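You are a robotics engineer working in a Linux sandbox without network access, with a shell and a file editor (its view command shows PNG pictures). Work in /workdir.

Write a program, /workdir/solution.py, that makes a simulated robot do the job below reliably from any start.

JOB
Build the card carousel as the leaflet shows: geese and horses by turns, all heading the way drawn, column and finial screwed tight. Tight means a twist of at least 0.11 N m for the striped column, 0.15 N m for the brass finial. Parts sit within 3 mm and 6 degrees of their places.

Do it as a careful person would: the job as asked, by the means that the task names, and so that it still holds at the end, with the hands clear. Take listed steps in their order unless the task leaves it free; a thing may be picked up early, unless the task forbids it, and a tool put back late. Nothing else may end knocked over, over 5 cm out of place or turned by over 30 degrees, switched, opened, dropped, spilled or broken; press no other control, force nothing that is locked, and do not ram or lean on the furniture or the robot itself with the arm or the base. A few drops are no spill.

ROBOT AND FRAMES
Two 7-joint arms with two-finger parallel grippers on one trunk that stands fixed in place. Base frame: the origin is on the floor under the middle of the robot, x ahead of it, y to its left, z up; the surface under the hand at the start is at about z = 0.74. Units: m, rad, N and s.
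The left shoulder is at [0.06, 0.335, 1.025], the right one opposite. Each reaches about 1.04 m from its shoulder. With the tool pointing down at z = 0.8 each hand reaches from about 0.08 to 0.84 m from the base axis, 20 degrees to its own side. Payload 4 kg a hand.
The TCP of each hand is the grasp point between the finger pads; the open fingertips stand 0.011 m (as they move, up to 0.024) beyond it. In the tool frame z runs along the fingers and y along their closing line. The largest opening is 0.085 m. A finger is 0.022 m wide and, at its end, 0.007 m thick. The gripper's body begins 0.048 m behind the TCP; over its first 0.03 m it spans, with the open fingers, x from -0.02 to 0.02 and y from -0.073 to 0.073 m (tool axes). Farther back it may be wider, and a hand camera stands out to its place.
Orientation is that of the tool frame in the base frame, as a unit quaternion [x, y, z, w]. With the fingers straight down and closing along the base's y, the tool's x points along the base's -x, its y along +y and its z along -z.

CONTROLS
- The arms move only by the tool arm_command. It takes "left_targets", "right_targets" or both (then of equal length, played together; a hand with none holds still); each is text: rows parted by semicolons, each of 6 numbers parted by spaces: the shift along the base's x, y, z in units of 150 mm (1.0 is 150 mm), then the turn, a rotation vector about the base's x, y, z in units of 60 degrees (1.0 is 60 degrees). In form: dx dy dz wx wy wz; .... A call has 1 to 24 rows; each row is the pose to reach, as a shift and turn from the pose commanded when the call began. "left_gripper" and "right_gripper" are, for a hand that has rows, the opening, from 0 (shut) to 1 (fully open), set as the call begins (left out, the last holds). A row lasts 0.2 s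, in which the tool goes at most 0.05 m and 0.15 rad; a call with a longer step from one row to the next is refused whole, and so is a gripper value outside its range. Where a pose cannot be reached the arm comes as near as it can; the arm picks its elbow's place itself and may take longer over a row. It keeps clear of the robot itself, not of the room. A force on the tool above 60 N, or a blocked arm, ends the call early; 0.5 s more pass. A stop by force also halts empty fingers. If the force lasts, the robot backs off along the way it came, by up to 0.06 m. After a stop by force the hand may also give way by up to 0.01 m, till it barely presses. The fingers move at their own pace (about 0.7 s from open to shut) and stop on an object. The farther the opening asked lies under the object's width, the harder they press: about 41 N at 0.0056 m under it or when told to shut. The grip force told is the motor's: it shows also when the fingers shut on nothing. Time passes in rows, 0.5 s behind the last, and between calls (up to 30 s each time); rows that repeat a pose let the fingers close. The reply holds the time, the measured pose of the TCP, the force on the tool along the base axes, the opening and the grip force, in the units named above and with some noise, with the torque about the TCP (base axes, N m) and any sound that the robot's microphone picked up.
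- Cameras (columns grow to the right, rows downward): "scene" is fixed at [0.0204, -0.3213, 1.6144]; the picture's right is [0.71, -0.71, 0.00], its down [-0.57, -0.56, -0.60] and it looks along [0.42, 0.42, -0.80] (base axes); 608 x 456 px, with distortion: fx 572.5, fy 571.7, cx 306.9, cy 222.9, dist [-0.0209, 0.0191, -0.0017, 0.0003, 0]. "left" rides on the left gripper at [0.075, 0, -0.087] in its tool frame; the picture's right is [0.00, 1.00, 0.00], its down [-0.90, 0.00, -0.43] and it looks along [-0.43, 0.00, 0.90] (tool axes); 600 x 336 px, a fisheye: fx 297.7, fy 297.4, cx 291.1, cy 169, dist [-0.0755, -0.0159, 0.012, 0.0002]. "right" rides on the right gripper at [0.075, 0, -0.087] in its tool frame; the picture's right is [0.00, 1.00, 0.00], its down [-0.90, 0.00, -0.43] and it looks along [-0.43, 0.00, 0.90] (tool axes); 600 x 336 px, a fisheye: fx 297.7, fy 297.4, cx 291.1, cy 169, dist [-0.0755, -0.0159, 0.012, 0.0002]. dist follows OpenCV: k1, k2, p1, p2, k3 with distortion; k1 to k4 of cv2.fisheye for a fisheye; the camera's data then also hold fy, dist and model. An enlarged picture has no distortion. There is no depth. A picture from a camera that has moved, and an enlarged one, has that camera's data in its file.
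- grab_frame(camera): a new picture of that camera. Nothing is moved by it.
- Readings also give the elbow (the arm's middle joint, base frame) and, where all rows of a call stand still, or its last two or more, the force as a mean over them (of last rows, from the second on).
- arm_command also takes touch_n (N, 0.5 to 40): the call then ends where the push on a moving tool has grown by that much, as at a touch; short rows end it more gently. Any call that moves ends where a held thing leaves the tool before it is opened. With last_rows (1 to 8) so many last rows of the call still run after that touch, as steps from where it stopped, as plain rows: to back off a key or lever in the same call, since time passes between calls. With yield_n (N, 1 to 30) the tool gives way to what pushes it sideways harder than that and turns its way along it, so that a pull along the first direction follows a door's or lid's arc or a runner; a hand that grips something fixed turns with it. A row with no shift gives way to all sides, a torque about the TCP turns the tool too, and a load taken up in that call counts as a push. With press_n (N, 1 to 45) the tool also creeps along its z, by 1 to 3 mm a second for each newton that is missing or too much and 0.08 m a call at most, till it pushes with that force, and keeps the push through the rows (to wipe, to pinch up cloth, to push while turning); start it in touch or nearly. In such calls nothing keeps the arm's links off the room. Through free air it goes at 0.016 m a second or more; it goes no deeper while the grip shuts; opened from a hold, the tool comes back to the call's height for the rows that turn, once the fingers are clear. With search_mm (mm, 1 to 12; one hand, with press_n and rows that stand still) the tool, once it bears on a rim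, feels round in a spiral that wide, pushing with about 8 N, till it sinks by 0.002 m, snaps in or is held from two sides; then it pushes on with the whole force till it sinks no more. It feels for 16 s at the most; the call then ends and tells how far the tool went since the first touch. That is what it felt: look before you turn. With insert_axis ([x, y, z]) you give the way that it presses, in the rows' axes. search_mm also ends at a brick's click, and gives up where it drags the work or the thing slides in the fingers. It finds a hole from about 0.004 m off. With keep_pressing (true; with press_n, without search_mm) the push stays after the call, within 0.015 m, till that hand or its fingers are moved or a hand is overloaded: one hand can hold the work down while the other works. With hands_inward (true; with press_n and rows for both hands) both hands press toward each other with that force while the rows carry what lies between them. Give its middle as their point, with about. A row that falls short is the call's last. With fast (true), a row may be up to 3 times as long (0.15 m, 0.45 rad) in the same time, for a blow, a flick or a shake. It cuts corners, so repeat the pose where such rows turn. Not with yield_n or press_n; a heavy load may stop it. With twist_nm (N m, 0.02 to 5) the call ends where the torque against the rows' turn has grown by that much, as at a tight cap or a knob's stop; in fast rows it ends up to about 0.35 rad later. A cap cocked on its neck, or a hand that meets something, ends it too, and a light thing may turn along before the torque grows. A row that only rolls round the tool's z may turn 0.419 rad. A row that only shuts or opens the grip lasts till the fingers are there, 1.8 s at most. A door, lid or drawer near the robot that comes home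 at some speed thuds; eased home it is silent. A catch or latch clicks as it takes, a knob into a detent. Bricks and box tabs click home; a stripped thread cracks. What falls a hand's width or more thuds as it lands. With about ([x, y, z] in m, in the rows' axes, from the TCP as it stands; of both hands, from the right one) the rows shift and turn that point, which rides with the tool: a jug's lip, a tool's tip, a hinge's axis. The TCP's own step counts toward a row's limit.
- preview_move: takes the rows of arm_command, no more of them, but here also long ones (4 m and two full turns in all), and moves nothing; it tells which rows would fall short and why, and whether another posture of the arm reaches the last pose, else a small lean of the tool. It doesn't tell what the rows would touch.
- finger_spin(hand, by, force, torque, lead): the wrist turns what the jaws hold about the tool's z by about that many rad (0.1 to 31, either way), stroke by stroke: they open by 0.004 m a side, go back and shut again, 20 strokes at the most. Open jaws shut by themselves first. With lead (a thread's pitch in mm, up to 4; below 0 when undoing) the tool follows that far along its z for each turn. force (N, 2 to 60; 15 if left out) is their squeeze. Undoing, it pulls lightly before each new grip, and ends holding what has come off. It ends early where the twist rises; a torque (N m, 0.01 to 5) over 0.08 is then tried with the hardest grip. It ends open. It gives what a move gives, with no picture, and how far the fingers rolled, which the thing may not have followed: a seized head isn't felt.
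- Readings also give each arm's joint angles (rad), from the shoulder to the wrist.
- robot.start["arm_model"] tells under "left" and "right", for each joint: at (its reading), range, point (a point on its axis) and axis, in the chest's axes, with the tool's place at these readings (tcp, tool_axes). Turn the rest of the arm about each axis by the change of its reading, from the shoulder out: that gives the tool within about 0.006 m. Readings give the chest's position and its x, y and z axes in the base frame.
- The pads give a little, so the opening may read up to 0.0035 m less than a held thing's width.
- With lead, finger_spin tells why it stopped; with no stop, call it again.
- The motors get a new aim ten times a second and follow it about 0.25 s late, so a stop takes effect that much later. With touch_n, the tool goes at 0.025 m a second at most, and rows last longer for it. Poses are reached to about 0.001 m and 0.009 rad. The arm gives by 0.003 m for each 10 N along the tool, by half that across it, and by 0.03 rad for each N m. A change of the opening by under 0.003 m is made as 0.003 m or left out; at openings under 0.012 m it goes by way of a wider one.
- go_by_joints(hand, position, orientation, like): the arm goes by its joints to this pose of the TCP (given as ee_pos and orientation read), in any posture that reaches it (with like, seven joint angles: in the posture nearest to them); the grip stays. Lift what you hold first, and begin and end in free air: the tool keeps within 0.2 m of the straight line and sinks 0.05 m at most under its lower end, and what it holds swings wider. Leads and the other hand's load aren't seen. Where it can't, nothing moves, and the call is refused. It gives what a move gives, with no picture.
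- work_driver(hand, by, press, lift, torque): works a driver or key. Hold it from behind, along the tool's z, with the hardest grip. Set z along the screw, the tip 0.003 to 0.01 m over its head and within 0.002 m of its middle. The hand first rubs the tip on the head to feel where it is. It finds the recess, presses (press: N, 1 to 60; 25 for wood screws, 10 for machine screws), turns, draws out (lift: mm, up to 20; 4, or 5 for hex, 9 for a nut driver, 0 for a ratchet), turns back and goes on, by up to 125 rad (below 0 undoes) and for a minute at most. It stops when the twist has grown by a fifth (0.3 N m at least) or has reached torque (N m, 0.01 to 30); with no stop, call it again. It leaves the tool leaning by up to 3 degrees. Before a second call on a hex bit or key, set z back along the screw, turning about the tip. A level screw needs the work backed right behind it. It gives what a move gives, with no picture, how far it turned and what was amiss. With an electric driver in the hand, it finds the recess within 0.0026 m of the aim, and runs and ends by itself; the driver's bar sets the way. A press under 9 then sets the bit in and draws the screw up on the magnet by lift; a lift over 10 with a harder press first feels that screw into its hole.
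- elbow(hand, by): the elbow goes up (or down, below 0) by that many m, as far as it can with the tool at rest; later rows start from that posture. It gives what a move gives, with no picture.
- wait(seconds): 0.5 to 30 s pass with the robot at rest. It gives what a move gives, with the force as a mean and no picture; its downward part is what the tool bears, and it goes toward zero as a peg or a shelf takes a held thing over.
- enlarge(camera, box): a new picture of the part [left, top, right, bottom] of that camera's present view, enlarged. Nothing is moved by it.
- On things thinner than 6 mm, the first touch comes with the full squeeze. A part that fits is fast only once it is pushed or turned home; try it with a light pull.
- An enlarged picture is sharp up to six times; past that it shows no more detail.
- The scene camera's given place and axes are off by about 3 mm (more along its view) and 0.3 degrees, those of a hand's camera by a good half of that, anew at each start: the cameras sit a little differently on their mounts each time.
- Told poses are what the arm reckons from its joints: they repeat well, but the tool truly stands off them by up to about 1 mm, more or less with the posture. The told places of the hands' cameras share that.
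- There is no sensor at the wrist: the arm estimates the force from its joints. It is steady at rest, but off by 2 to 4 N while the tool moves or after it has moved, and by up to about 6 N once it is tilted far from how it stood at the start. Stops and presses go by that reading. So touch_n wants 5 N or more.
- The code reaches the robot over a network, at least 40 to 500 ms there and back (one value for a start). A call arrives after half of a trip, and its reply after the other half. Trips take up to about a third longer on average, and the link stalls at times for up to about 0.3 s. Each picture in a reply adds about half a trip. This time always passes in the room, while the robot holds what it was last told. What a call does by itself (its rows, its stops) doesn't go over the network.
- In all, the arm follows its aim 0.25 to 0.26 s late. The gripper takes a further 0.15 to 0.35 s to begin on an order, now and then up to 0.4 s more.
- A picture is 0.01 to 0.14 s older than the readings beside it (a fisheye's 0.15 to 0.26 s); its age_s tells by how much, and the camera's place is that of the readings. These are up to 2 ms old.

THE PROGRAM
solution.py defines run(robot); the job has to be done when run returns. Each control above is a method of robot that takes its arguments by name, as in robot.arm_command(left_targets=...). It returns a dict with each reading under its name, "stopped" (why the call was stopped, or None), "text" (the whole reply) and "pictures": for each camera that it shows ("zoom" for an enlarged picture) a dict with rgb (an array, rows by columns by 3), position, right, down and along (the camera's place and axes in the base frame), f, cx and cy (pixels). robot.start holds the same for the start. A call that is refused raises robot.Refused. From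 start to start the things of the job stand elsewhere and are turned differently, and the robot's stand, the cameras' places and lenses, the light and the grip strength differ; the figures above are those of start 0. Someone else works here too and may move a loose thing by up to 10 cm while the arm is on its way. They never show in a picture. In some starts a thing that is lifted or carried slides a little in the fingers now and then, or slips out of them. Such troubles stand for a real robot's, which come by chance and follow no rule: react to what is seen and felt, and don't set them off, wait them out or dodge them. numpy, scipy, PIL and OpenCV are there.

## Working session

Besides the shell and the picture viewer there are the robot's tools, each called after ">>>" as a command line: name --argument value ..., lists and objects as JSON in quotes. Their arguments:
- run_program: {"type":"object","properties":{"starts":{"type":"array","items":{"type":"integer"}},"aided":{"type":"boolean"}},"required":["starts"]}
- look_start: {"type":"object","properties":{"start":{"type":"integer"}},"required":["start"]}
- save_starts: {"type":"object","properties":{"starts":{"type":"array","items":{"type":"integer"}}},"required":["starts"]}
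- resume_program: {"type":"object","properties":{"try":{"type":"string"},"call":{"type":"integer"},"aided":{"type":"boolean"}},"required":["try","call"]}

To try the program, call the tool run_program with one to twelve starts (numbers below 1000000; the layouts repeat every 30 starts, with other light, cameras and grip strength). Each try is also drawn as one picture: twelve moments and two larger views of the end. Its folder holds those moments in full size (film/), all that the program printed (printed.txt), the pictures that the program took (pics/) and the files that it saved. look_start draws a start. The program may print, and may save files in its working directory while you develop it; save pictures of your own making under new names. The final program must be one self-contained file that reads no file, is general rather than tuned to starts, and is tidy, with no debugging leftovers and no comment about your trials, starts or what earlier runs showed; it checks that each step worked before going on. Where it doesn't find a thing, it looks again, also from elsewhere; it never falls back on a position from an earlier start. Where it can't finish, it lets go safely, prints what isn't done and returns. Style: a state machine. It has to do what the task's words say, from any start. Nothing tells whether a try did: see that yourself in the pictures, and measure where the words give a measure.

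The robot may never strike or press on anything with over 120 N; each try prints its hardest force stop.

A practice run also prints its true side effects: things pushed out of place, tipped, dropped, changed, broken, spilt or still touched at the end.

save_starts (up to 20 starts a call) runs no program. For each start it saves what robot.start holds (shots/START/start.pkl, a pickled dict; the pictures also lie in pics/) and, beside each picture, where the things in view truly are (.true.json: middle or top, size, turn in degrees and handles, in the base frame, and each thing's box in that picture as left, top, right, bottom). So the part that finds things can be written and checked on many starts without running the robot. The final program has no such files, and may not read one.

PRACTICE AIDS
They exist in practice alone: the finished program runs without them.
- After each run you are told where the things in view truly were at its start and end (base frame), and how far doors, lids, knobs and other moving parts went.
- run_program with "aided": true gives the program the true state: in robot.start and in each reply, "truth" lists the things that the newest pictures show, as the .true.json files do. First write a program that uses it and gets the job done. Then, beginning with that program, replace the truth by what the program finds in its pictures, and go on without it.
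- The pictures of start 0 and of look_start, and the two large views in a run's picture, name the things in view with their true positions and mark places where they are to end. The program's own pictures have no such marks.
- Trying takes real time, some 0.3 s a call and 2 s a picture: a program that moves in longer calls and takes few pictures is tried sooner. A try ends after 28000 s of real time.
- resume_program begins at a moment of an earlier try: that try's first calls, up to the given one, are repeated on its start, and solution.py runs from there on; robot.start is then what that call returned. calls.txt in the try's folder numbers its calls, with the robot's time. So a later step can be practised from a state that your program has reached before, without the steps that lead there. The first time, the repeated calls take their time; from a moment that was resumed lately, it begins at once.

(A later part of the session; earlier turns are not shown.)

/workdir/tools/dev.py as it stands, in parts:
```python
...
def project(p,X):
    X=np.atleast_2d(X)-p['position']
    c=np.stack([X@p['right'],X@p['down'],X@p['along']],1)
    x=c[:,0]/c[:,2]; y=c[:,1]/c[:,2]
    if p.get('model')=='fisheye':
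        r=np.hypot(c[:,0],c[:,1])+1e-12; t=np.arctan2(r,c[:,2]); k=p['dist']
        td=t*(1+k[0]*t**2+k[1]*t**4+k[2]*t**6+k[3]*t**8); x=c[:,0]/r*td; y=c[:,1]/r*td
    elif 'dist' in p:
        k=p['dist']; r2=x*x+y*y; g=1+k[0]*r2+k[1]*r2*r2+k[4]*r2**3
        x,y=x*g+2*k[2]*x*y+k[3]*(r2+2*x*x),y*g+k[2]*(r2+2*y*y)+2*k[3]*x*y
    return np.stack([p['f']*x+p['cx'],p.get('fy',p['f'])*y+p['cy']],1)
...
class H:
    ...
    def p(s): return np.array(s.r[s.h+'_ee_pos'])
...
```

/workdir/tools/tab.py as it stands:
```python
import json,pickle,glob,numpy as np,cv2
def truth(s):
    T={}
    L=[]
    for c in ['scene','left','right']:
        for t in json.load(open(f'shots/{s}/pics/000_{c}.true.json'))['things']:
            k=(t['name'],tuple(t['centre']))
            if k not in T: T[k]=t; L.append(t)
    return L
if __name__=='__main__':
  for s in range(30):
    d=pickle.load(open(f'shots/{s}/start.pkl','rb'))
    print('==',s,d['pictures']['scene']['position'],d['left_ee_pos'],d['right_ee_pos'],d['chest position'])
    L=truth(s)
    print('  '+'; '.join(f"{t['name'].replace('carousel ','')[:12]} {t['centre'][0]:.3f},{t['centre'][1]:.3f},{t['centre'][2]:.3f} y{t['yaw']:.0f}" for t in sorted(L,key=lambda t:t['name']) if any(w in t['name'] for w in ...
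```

View /workdir/out/m.png

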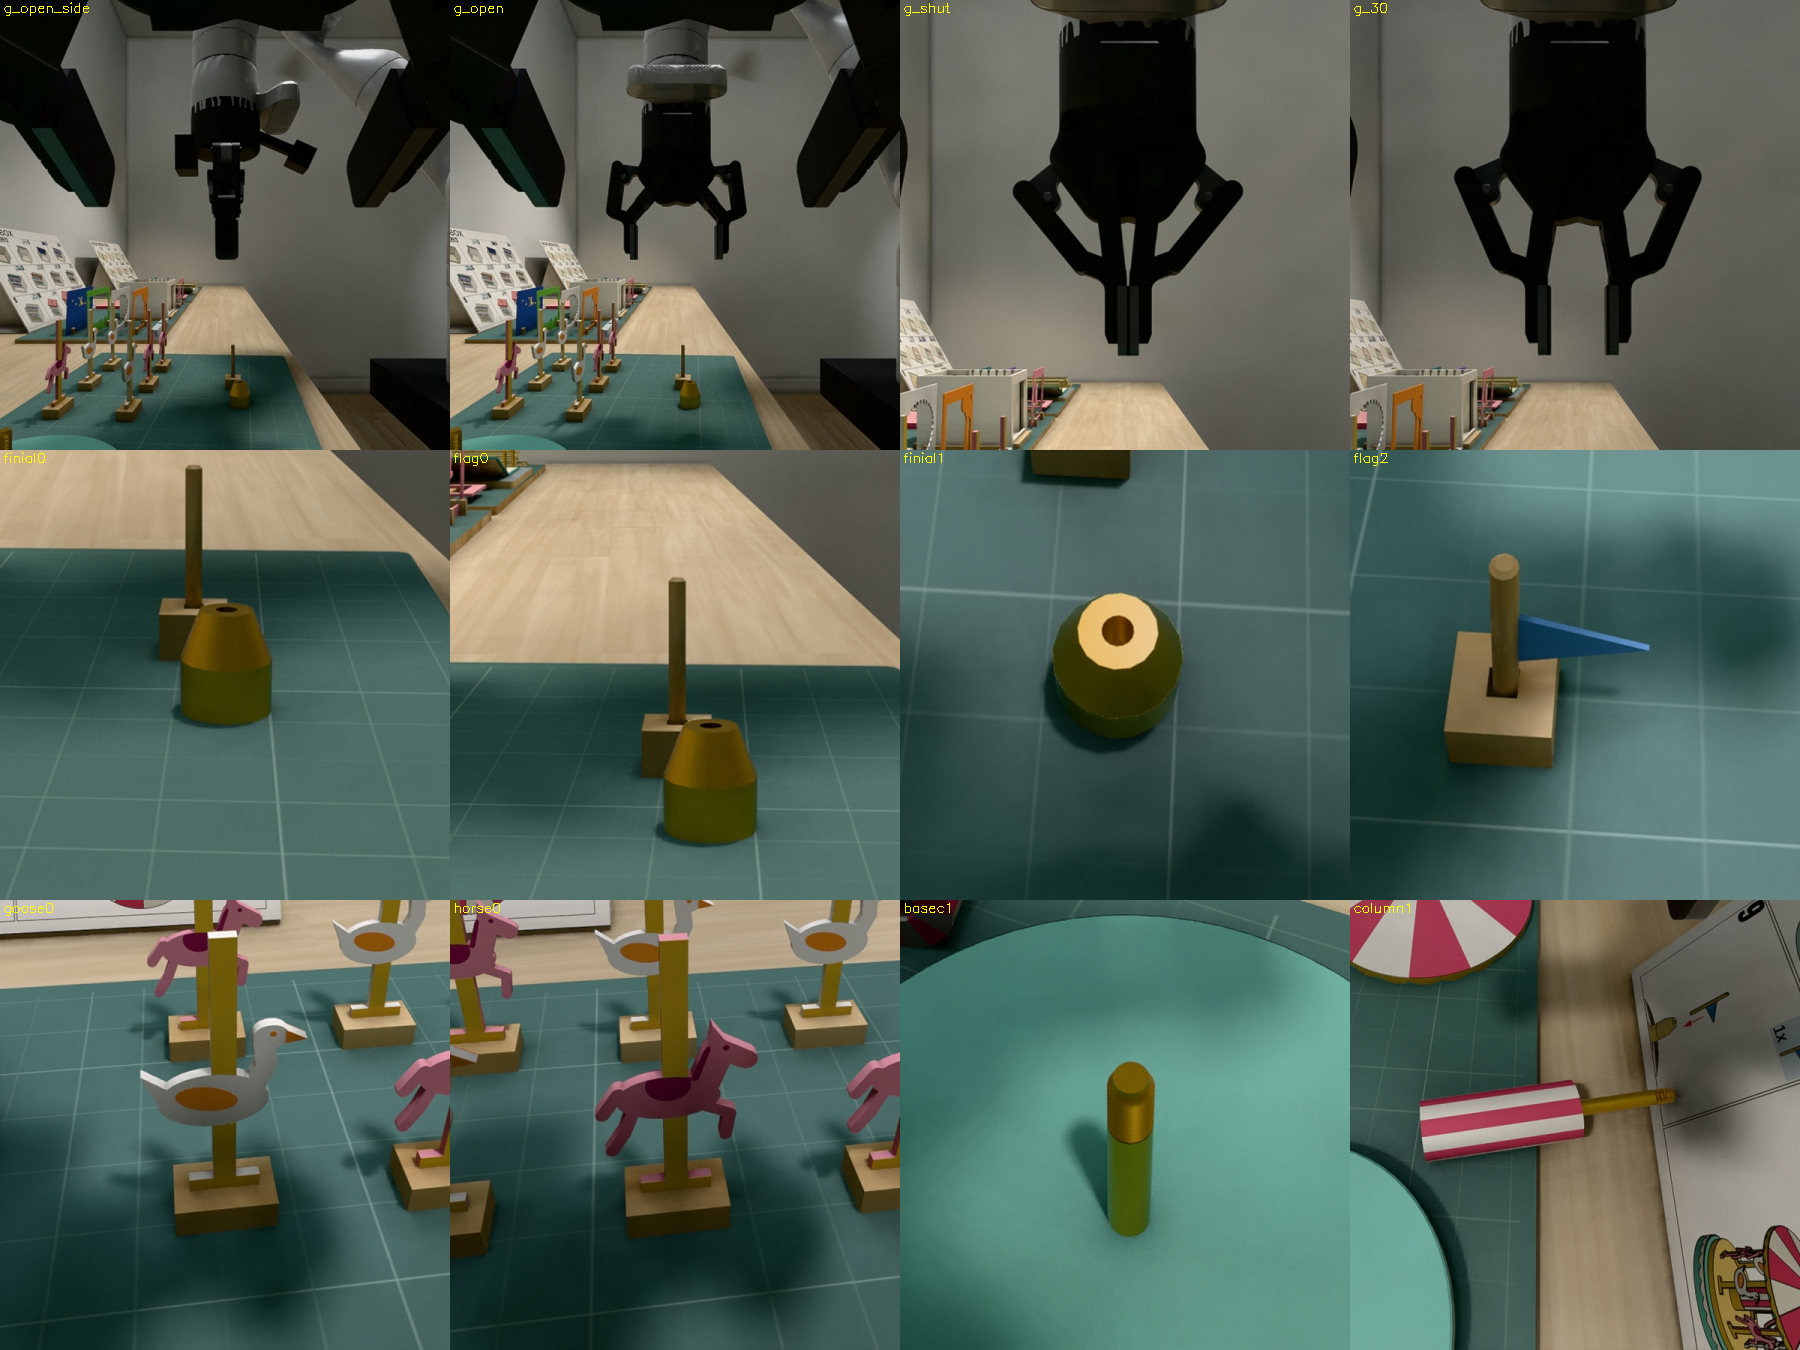

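```bash
cd /workdir; mkdir -p src
cat > tools/fit0.py <<'E'
import numpy as np, cv2, pickle
from scipy.spatial.transform import Rotation as Rot
from scipy.optimize import least_squares
from scipy.ndimage import map_coordinates, gaussian_filter1d
class V:
    def __init__(s,p):
        if isinstance(p,str): p=pickle.load(open(p,'rb'))
        s.p=p; s.rgb=p['rgb'].astype(np.float32); s.o=np.array(p['position'])
        s.A=Rot.from_matrix(np.array([p['right'],p['down'],p['along']]).T).as_matrix(); s.f=p['f']; s.c=np.array([p['cx'],p['cy']]); s.m=np.zeros(6)
    def pose(s,m=None):
        m=s.m if m is None else m
        return s.o+s.A@m[:3], s.A@Rot.from_rotvec(m[3:]).as_matrix()
    def proj(s,X,m=None):
        o,A=s.pose(m); c=(np.atleast_2d(X)-o)@A
        return s.f*c[:,:2]/c[:,2:]+s.c
    def ray(s,uv):
        o,A=s.pose(); uv=np.atleast_2d(uv); return o,np.c_[(uv-s.c)/s.f,np.ones(len(uv))]@A.T
    def plane(s,uv,P,n=(0,0,1)):
        o,d=s.ray(uv); n=np.array(n,float); return o+d*((np.array(P)-o)@n/(d@n))[:,None]
    def warp(s,P,ex,ey,hx,hy,res):
        u=np.arange(-hx,hx,res)+res/2; v=np.arange(-hy,hy,res)+res/2
        X=np.array(P)+u[None,:,None]*np.array(ex)-v[:,None,None]*np.array(ey)
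        uv=s.proj(X.reshape(-1,3)).reshape(len(v),len(u),2).astype(np.float32)
        return cv2.remap(s.rgb,uv[...,0],uv[...,1],cv2.INTER_CUBIC).clip(0,255).astype(np.uint8)
def edges(v,X,T,rng,img=None):
    uv=v.proj(X); t=v.proj(X+1e-4*T)-uv; t/=np.linalg.norm(t,axis=1)[:,None]; n=np.c_[t[:,1],-t[:,0]]
    k=np.arange(-rng-2,rng+2.01,0.5)
    P=uv[:,None,None]+k[None,:,None,None]*n[:,None,None]+np.array([-1,0,1])[None,None,:,None]*t[:,None,None]
    img=v.rgb if img is None else img
    pr=np.stack([map_coordinates(img[...,c],[P[...,1],P[...,0]],order=1,cval=np.nan).mean(2) for c in range(img.shape[2])],-1)
    g=np.linalg.norm(gaussian_filter1d(pr,2,axis=1,order=1),axis=2)[:,4:-4]; k=k[4:-4]
    ok=np.isfinite(g).all(1); g=np.nan_to_num(g); i=g.argmax(1); ok&=(i>0)&(i<len(k)-1); i=i.clip(1,len(k)-2); r=np.arange(len(i))
    a,b,c=g[r,i-1],g[r,i],g[r,i+1]; d=k[i]+0.25*(a-c)/np.minimum(a-2*b+c,-1e-6)
    return uv+d[:,None]*n,n,ok&(b>1.5)
def circle(c,r,n=60):
    a=np.arange(n)*2*np.pi/n; return np.array(c)+r*np.c_[np.cos(a),np.sin(a),0*a], np.c_[-np.sin(a),np.cos(a),0*a]
def cat(L): return np.vstack([l[0] for l in L]),np.vstack([l[1] for l in L])
def grid(im,hx,hy,res,step=0.005):
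    im=im.copy()
    for k in range(-40,41):
        x=int(round((k*step+hx)/res)); y=int(round((hy-k*step)/res)); col=(255,0,0) if k==0 else (0,255,255) if k%2==0 else (0,120,255)
        if 0<=x<im.shape[1]: im[::4,x]=col; (k%2==0) and cv2.putText(im,str(int(k*step*1000)),(x+1,10),0,0.35,(255,255,0))
        if 0<=y<im.shape[0]: im[y,::4]=col; (k%2==0) and cv2.putText(im,str(int(k*step*1000)),(0,y-1),0,0.35,(255,255,0))
    return im
E
cat > /tmp/a.py <<'E'
import sys; sys.path.insert(0,'/workdir/tools')
from fit0 import *
vs=[V('/workdir/runs/007_start10/d%02d.pkl'%i) for i in range(12)]
ims=[grid(v.warp([0.44,0.215,0.759],[1,0,0],[0,1,0],0.08,0.08,0.0004),0.08,0.08,0.0004,0.02) for v in vs[:8]]
cv2.imwrite('/workdir/out/m.png',np.vstack([np.hstack(ims[:4]),np.hstack(ims[4:])])[...,::-1])
E
python3 /tmp/a.py
```

```text
(no output)
```

View /workdir/out/m.png

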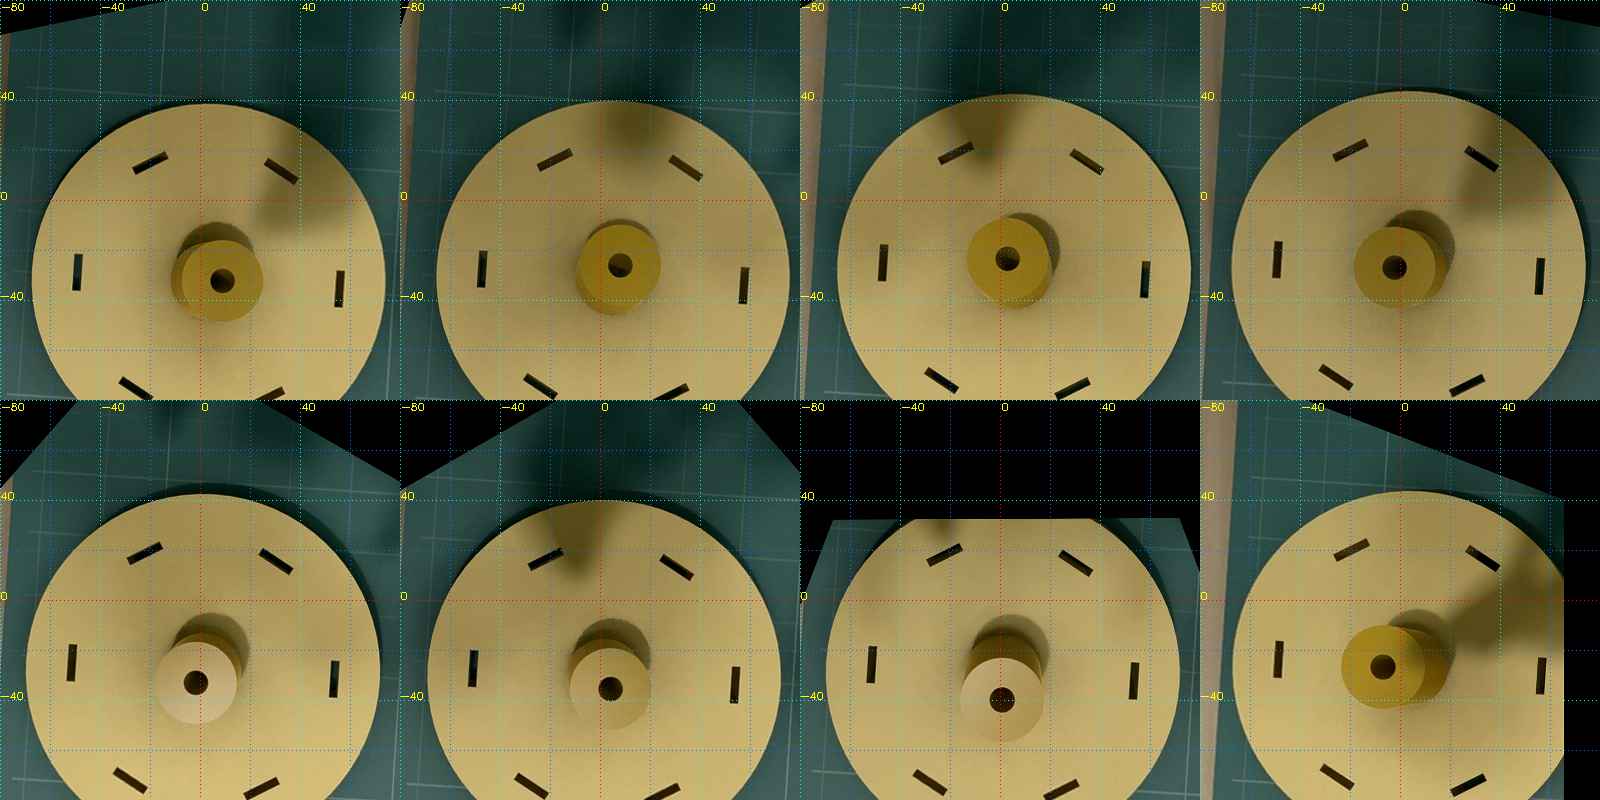

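```bash
cd /workdir; cat > /tmp/a.py <<'E'
import sys; sys.path.insert(0,'/workdir/tools')
from fit0 import *
np.set_printoptions(precision=3,suppress=True,linewidth=150)
vs=[V('/workdir/runs/007_start10/d%02d.pkl'%i) for i in range(12)]
def slots(c,yaw,r,l,w):
    L=[]
    for k in range(6):
        a=yaw+k*np.pi/3; e=np.array([np.cos(a),np.sin(a),0]); t=np.array([-e[1],e[0],0])
        for s in(-1,1):
            u=np.linspace(-0.35,0.35,4)[:,None]; L.append((c+e*(r+s*w/2)+u*l*t,np.tile(t,(4,1))))
            u=np.array([-0.15,0.15])[:,None]; L.append((c+e*(r+u*w)+s*l/2*t,np.tile(e,(2,1))))
    return cat(L)
def model(x):
    c=np.array(x[:3]); return cat([circle(c,0.07),slots(c,x[3],x[4],x[5],x[6]),circle(c+[0,0,x[7]],x[8],30),circle(c+[0,0,x[7]],x[9],20)])
# per-view coarse
obs=[]
for v in vs:
    x=np.array([0.443,0.186,0.759,np.radians(-4),0.052,0.014,0.0036,0.016,0.016,0.0048])
    g=v.warp(x[:3],[1,0,0],[0,1,0],0.08,0.08,0.0005).astype(float); m=(g[...,0]>g[...,2]*1.3)&(g[...,0]>g[...,1])
    X,T=circle(x[:3],0.07)
    for rng in (20,8):
        q,n,ok=edges(v,*circle(x[:3],0.07),rng)
        x[:3]=least_squares(lambda p:((v.proj(circle(p,0.07)[0])-q)*n).sum(1)[ok],x[:3],loss='cauchy',x_scale=1e-3).x
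    for rng in (4,3):
        q,n,ok=edges(v,*model(x),rng)
        r=least_squares(lambda p:((v.proj(model(p)[0])-q)*n).sum(1)[ok],x,loss='cauchy',f_scale=0.5,x_scale=1e-3); x=r.x
    print(x*1000,np.median(abs(r.fun)).round(2)); obs.append((q,n,ok))
def res(p,idx): return np.concatenate([((vs[i].proj(model(p[6:])[0],p[:6])-obs[i][0])*obs[i][1]).sum(1)[obs[i][2]] for i in idx])
for idx in [range(12),range(6),[0,2,4,8],[1,3,6,10]]:
    r=least_squares(lambda p:np.r_[res(p,idx),p[:3]/0.002,p[3:6]/0.003],np.r_[np.zeros(6),x],loss='cauchy',f_scale=0.7,x_scale=1e-3); p=r.x
    print('mount',p[:6]*1000,'\n deck',p[6:]*1000,np.median(abs(r.fun)))
    out=[]
    for i in range(12):
        def f(d):
            q=p.copy(); q[6:10]+=d; return res(q,[i])
        out.append(least_squares(f,np.zeros(4),loss='cauchy',f_scale=0.5,x_scale=1e-3).x*1000)
    print(np.array(out).T.round(2))
E
python3 /tmp/a.py
```

```text
[442.673 182.771 761.358 -63.448  51.974  14.544   3.273  15.918  15.001   4.466] 0.05
[444.866 183.461 761.144 -63.344  51.971  14.567   3.29   15.885  14.998   4.48 ] 0.05
[446.056 185.85  761.443 -63.542  51.976  14.563   3.281  15.718  15.034   4.476] 0.07
[444.28  187.766 761.493 -63.418  51.966  14.572   3.263  15.58   15.013   4.469] 0.07
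[441.706 187.295 761.699 -63.084  51.97   14.556   3.264  15.676  15.028   4.464] 0.08
[441.299 184.935 761.385 -62.795  51.958  14.53    3.263  15.819  15.016   4.462] 0.07
[441.221 187.041 760.975 -62.984  51.993  14.619   3.322  15.823  15.027   4.486] 0.11
[445.022 187.896 760.758 -63.387  52.005  14.611   3.303  15.762  15.018   4.494] 0.11
[445.968 184.007 760.581 -63.123  51.997  14.648   3.347  15.826  15.018   4.501] 0.09
[445.682 184.867 761.562 -63.836  51.979  14.591   3.293  15.794  15.014   4.485] 0.08
[445.816 184.935 761.413 -63.475  51.966  14.518   3.198  15.698  15.071   4.427] 0.06
[443.308 185.294 752.39   12.485  52.153   5.829   5.564  16.     16.      4.8  ] 0.81
mount [ 2.475  1.157  1.859  4.411 -0.767  1.966] 
 deck [443.492 185.366 759.781 -65.449  51.973  14.584   3.29   16.024  15.004   4.471] 0.22559094668182375
[[  0.02  -0.24   0.11  -0.05  -0.15   0.26   0.2    0.1    0.02  -0.09  -0.03  -2.38]
 [ -0.24   0.     0.03   0.05   0.04   0.01   0.24   0.06   0.08  -0.06   0.05  -0.12]
 [ -0.05  -0.27   0.02   0.04   0.27  -0.06   0.31   0.12  -0.09  -0.13  -0.04  -8.82]
 [ -0.14   0.02  -0.21  -0.06   0.29   0.54   0.38   0.     0.22  -0.4   -0.17 -10.37]]
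mount [ 2.328 -0.742  4.298  1.544  0.389 -0.116] 
 deck [443.457 185.323 757.104 -63.047  51.967  14.562   3.274  15.864  15.014   4.465] 0.21671992158355047
[[ 0.04 -0.27  0.09 -0.02 -0.05  0.34  0.16 -1.    0.12 -0.19 -0.07 -2.42]
 [-0.14  0.08  0.03  0.02  0.06  0.09 -0.86  0.16  1.25 -0.77  0.32 -0.2 ]
 [-0.09 -0.3  -0.01  0.01  0.23 -0.1   0.39  0.19 -0.02  0.   -0.07 -8.88]
 [-0.17 -0.06 -0.25 -0.12  0.22  0.48  0.41  0.02  0.26 -0.63 -0.2  -9.18]]
mount [ 2.52   0.922  1.74   3.41   0.091 -0.559] 
 deck [443.467 185.293 759.879 -62.701  51.969  14.581   3.298  15.987  15.004   4.474] 0.09648031607996
[[  0.01  -0.38   0.     0.01   0.03   0.42   0.25   0.21   0.    -0.33  -0.15  -2.53]
 [  0.     0.14  -0.01  -0.05   0.06   0.2    0.39   0.1    0.08  -0.     0.17  -0.11]
 [ -0.03  -0.25   0.04   0.06   0.28  -0.05   0.26   0.06  -0.15  -0.08  -0.02  -8.8 ]
 [ -0.19  -0.05  -0.25  -0.12   0.24   0.49   0.26  -0.13   0.14  -0.55  -0.22 -10.06]]
mount [ 1.662  1.389  1.688  4.459  2.944 -1.548] 
 deck [443.325 185.447 760.124 -60.611  51.97   14.574   3.28   16.046  14.999   4.466] 0.1132469785226504
[[ 0.31  0.02  0.24 -0.01 -0.08  0.46  0.01  0.25  0.53 -0.01  0.01 -2.12]
 [-0.35  0.02  0.08 -0.   -0.14 -0.2   0.14  0.33  0.02  0.05  0.1  -0.07]
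 [-0.14 -0.36 -0.07 -0.05  0.17 -0.16  0.25  0.06 -0.15 -0.27 -0.13 -8.94]
 [-0.48 -0.33 -0.56 -0.39 -0.07  0.17  0.73  0.35  0.58 -1.43 -0.46 -2.21]]
```

```bash
cd /workdir; cat > /tmp/a.py <<'E'
import sys; sys.path.insert(0,'/workdir/tools')
from fit0 import *
np.set_printoptions(precision=2,suppress=True,linewidth=150)
M=np.array([2.475,1.157,1.859,4.411,-0.767,1.966])*1e-3
def L(n,m=M):
    v=V('/workdir/runs/007_start10/%s.pkl'%n); v.m=m; return v
def fitc(vs,x,model,rngs=(15,6,3)):
    x=np.array(x,float)
    for rng in rngs:
        o=[edges(v,*model(x),rng) for v in vs]
        r=least_squares(lambda p:np.concatenate([((v.proj(model(p)[0])-q)*n).sum(1)[ok] for v,(q,n,ok) in zip(vs,o)]),x,loss='cauchy',f_scale=0.7,x_scale=1e-3); x=r.x
    print(x*1000,np.median(abs(r.fun)).round(2)); return x
c=lambda x:circle(x[:3],x[3])
print('base'); b=fitc([L('base0'),L('base1')],[.563,-.078,.769,.075],c)
print('washer'); fitc([L('washer0'),L('washer1')],[.407,.067,.761,.016,.0045],lambda x:cat([circle(x[:3],x[3]),circle(x[:3],x[4],20)]))
print('canopy hub'); h=fitc([L('canopyc0'),L('canopyc1')],[.607,.185,.797,.012,.0045],lambda x:cat([circle(x[:3],x[3]),circle(x[:3],x[4],20)]))
print('canopy rim'); fitc([L('canopy0'),L('canopy1')],[.607,.185,.755,.078],c)
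def side(v,P,hx,hy,res,ex=None):
    P=np.array(P); d=P-v.o; d[2]=0; d/=np.linalg.norm(d); ex=[d[1],-d[0],0] if ex is None else ex
    return grid(v.warp(P,ex,[0,0,1],hx,hy,res),hx,hy,res)
a=np.radians(-94); ex=[np.cos(a),np.sin(a),0]; Z=np.zeros(6)
ims=[side(L('basec1'),[b[0],b[1],0.79],0.015,0.03,0.0001),side(L('finial0'),[.407,-.255,.769],0.015,0.03,0.0001),side(L('canopyc1'),[h[0],h[1],.78],0.02,0.03,0.0001),
 side(L('goose0',Z),[.5265,-.231,.80],0.03,0.06,0.0002,ex),side(L('horse0',Z),[.5225,-.306,.80],0.03,0.06,0.0002,ex)]
a=np.radians(9); v=L('column1')
im2=[grid(v.warp([.685,.015,.764],[np.cos(a),np.sin(a),0],[-np.sin(a),np.cos(a),0],.075,.025,.0002),.075,.025,.0002)]
im2=np.vstack([im2[0],np.pad(side(L('flag0'),[.413,-.312,.779],0.035,0.035,0.0002),((0,0),(0,400),(0,0)))])
v=L('g_shut'); P=np.array(v.p['reading']['right_ee_pos'])
g=grid(v.warp(P+[0,0,0.0],[-1,0,0],[0,0,1],.08,.09,.0002)[:600],.08,.09,.0002)
top=np.hstack(ims); bot=np.hstack([im2,g]); bot=np.pad(bot,((0,0),(0,top.shape[1]-bot.shape[1]),(0,0)))
cv2.imwrite('/workdir/out/m.png',np.vstack([top,bot])[...,::-1])
E
python3 /tmp/a.py
```

```text
base
[562.34 -77.19 767.58  76.04] 0.17
washer
[406.19  67.97 761.52  16.02   4.53] 0.07
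canopy hub
[605.84 185.61 797.26  12.03   4.54] 0.53
canopy rim
[605.89 185.74 756.19  78.46] 0.16
```

View /workdir/out/m.png

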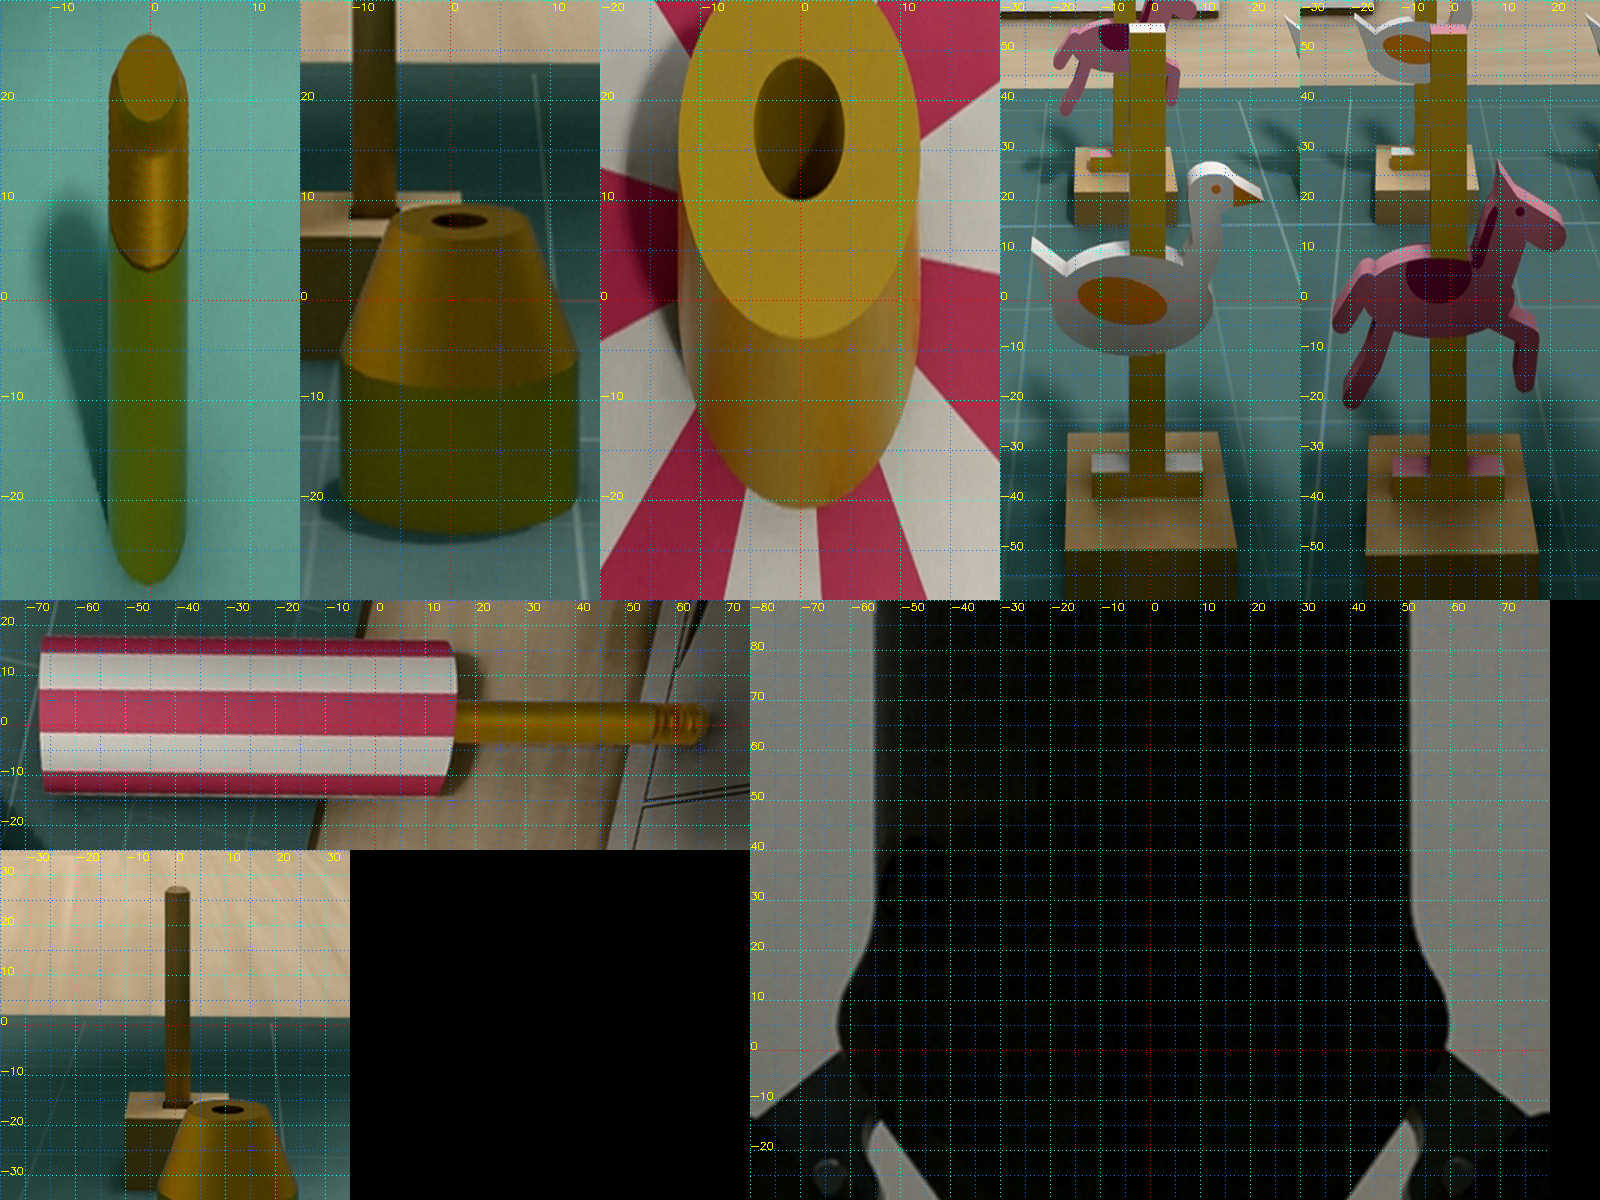

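```bash
cd /workdir
cat > /tmp/a.py <<'E'
import sys; sys.path.insert(0,'/workdir/tools')
from dev import *
from tab import truth
np.set_printoptions(precision=4,suppress=True,linewidth=170)
ims=[];O=[]
for s in range(30):
    d=pickle.load(open(f'shots/{s}/start.pkl','rb'))
    for h in('left','right'):
        p=d['pictures'][h]; a,R=pose(d,h); O.append(np.r_[R.inv().apply(p['position']-a),R.inv().apply(p['along']),p['f'],p['cx'],p['cy']])
    ims.append(cv2.resize(d['pictures']['left' if s%2 else 'right']['rgb'],None,fx=0.6,fy=0.6,interpolation=cv2.INTER_AREA))
O=np.array(O); print(O.mean(0),O.std(0))
cv2.imwrite('out/m.png',np.vstack([np.hstack(ims[i:i+5]) for i in range(0,30,5)])[...,::-1])
E
python3 /tmp/a.py
```

```text
[  0.0751  -0.0001  -0.0877  -0.43    -0.       0.9028 297.7    291.1    169.    ] [0.0003 0.0003 0.0003 0.0008 0.0008 0.0004 0.     0.     0.    ]
```

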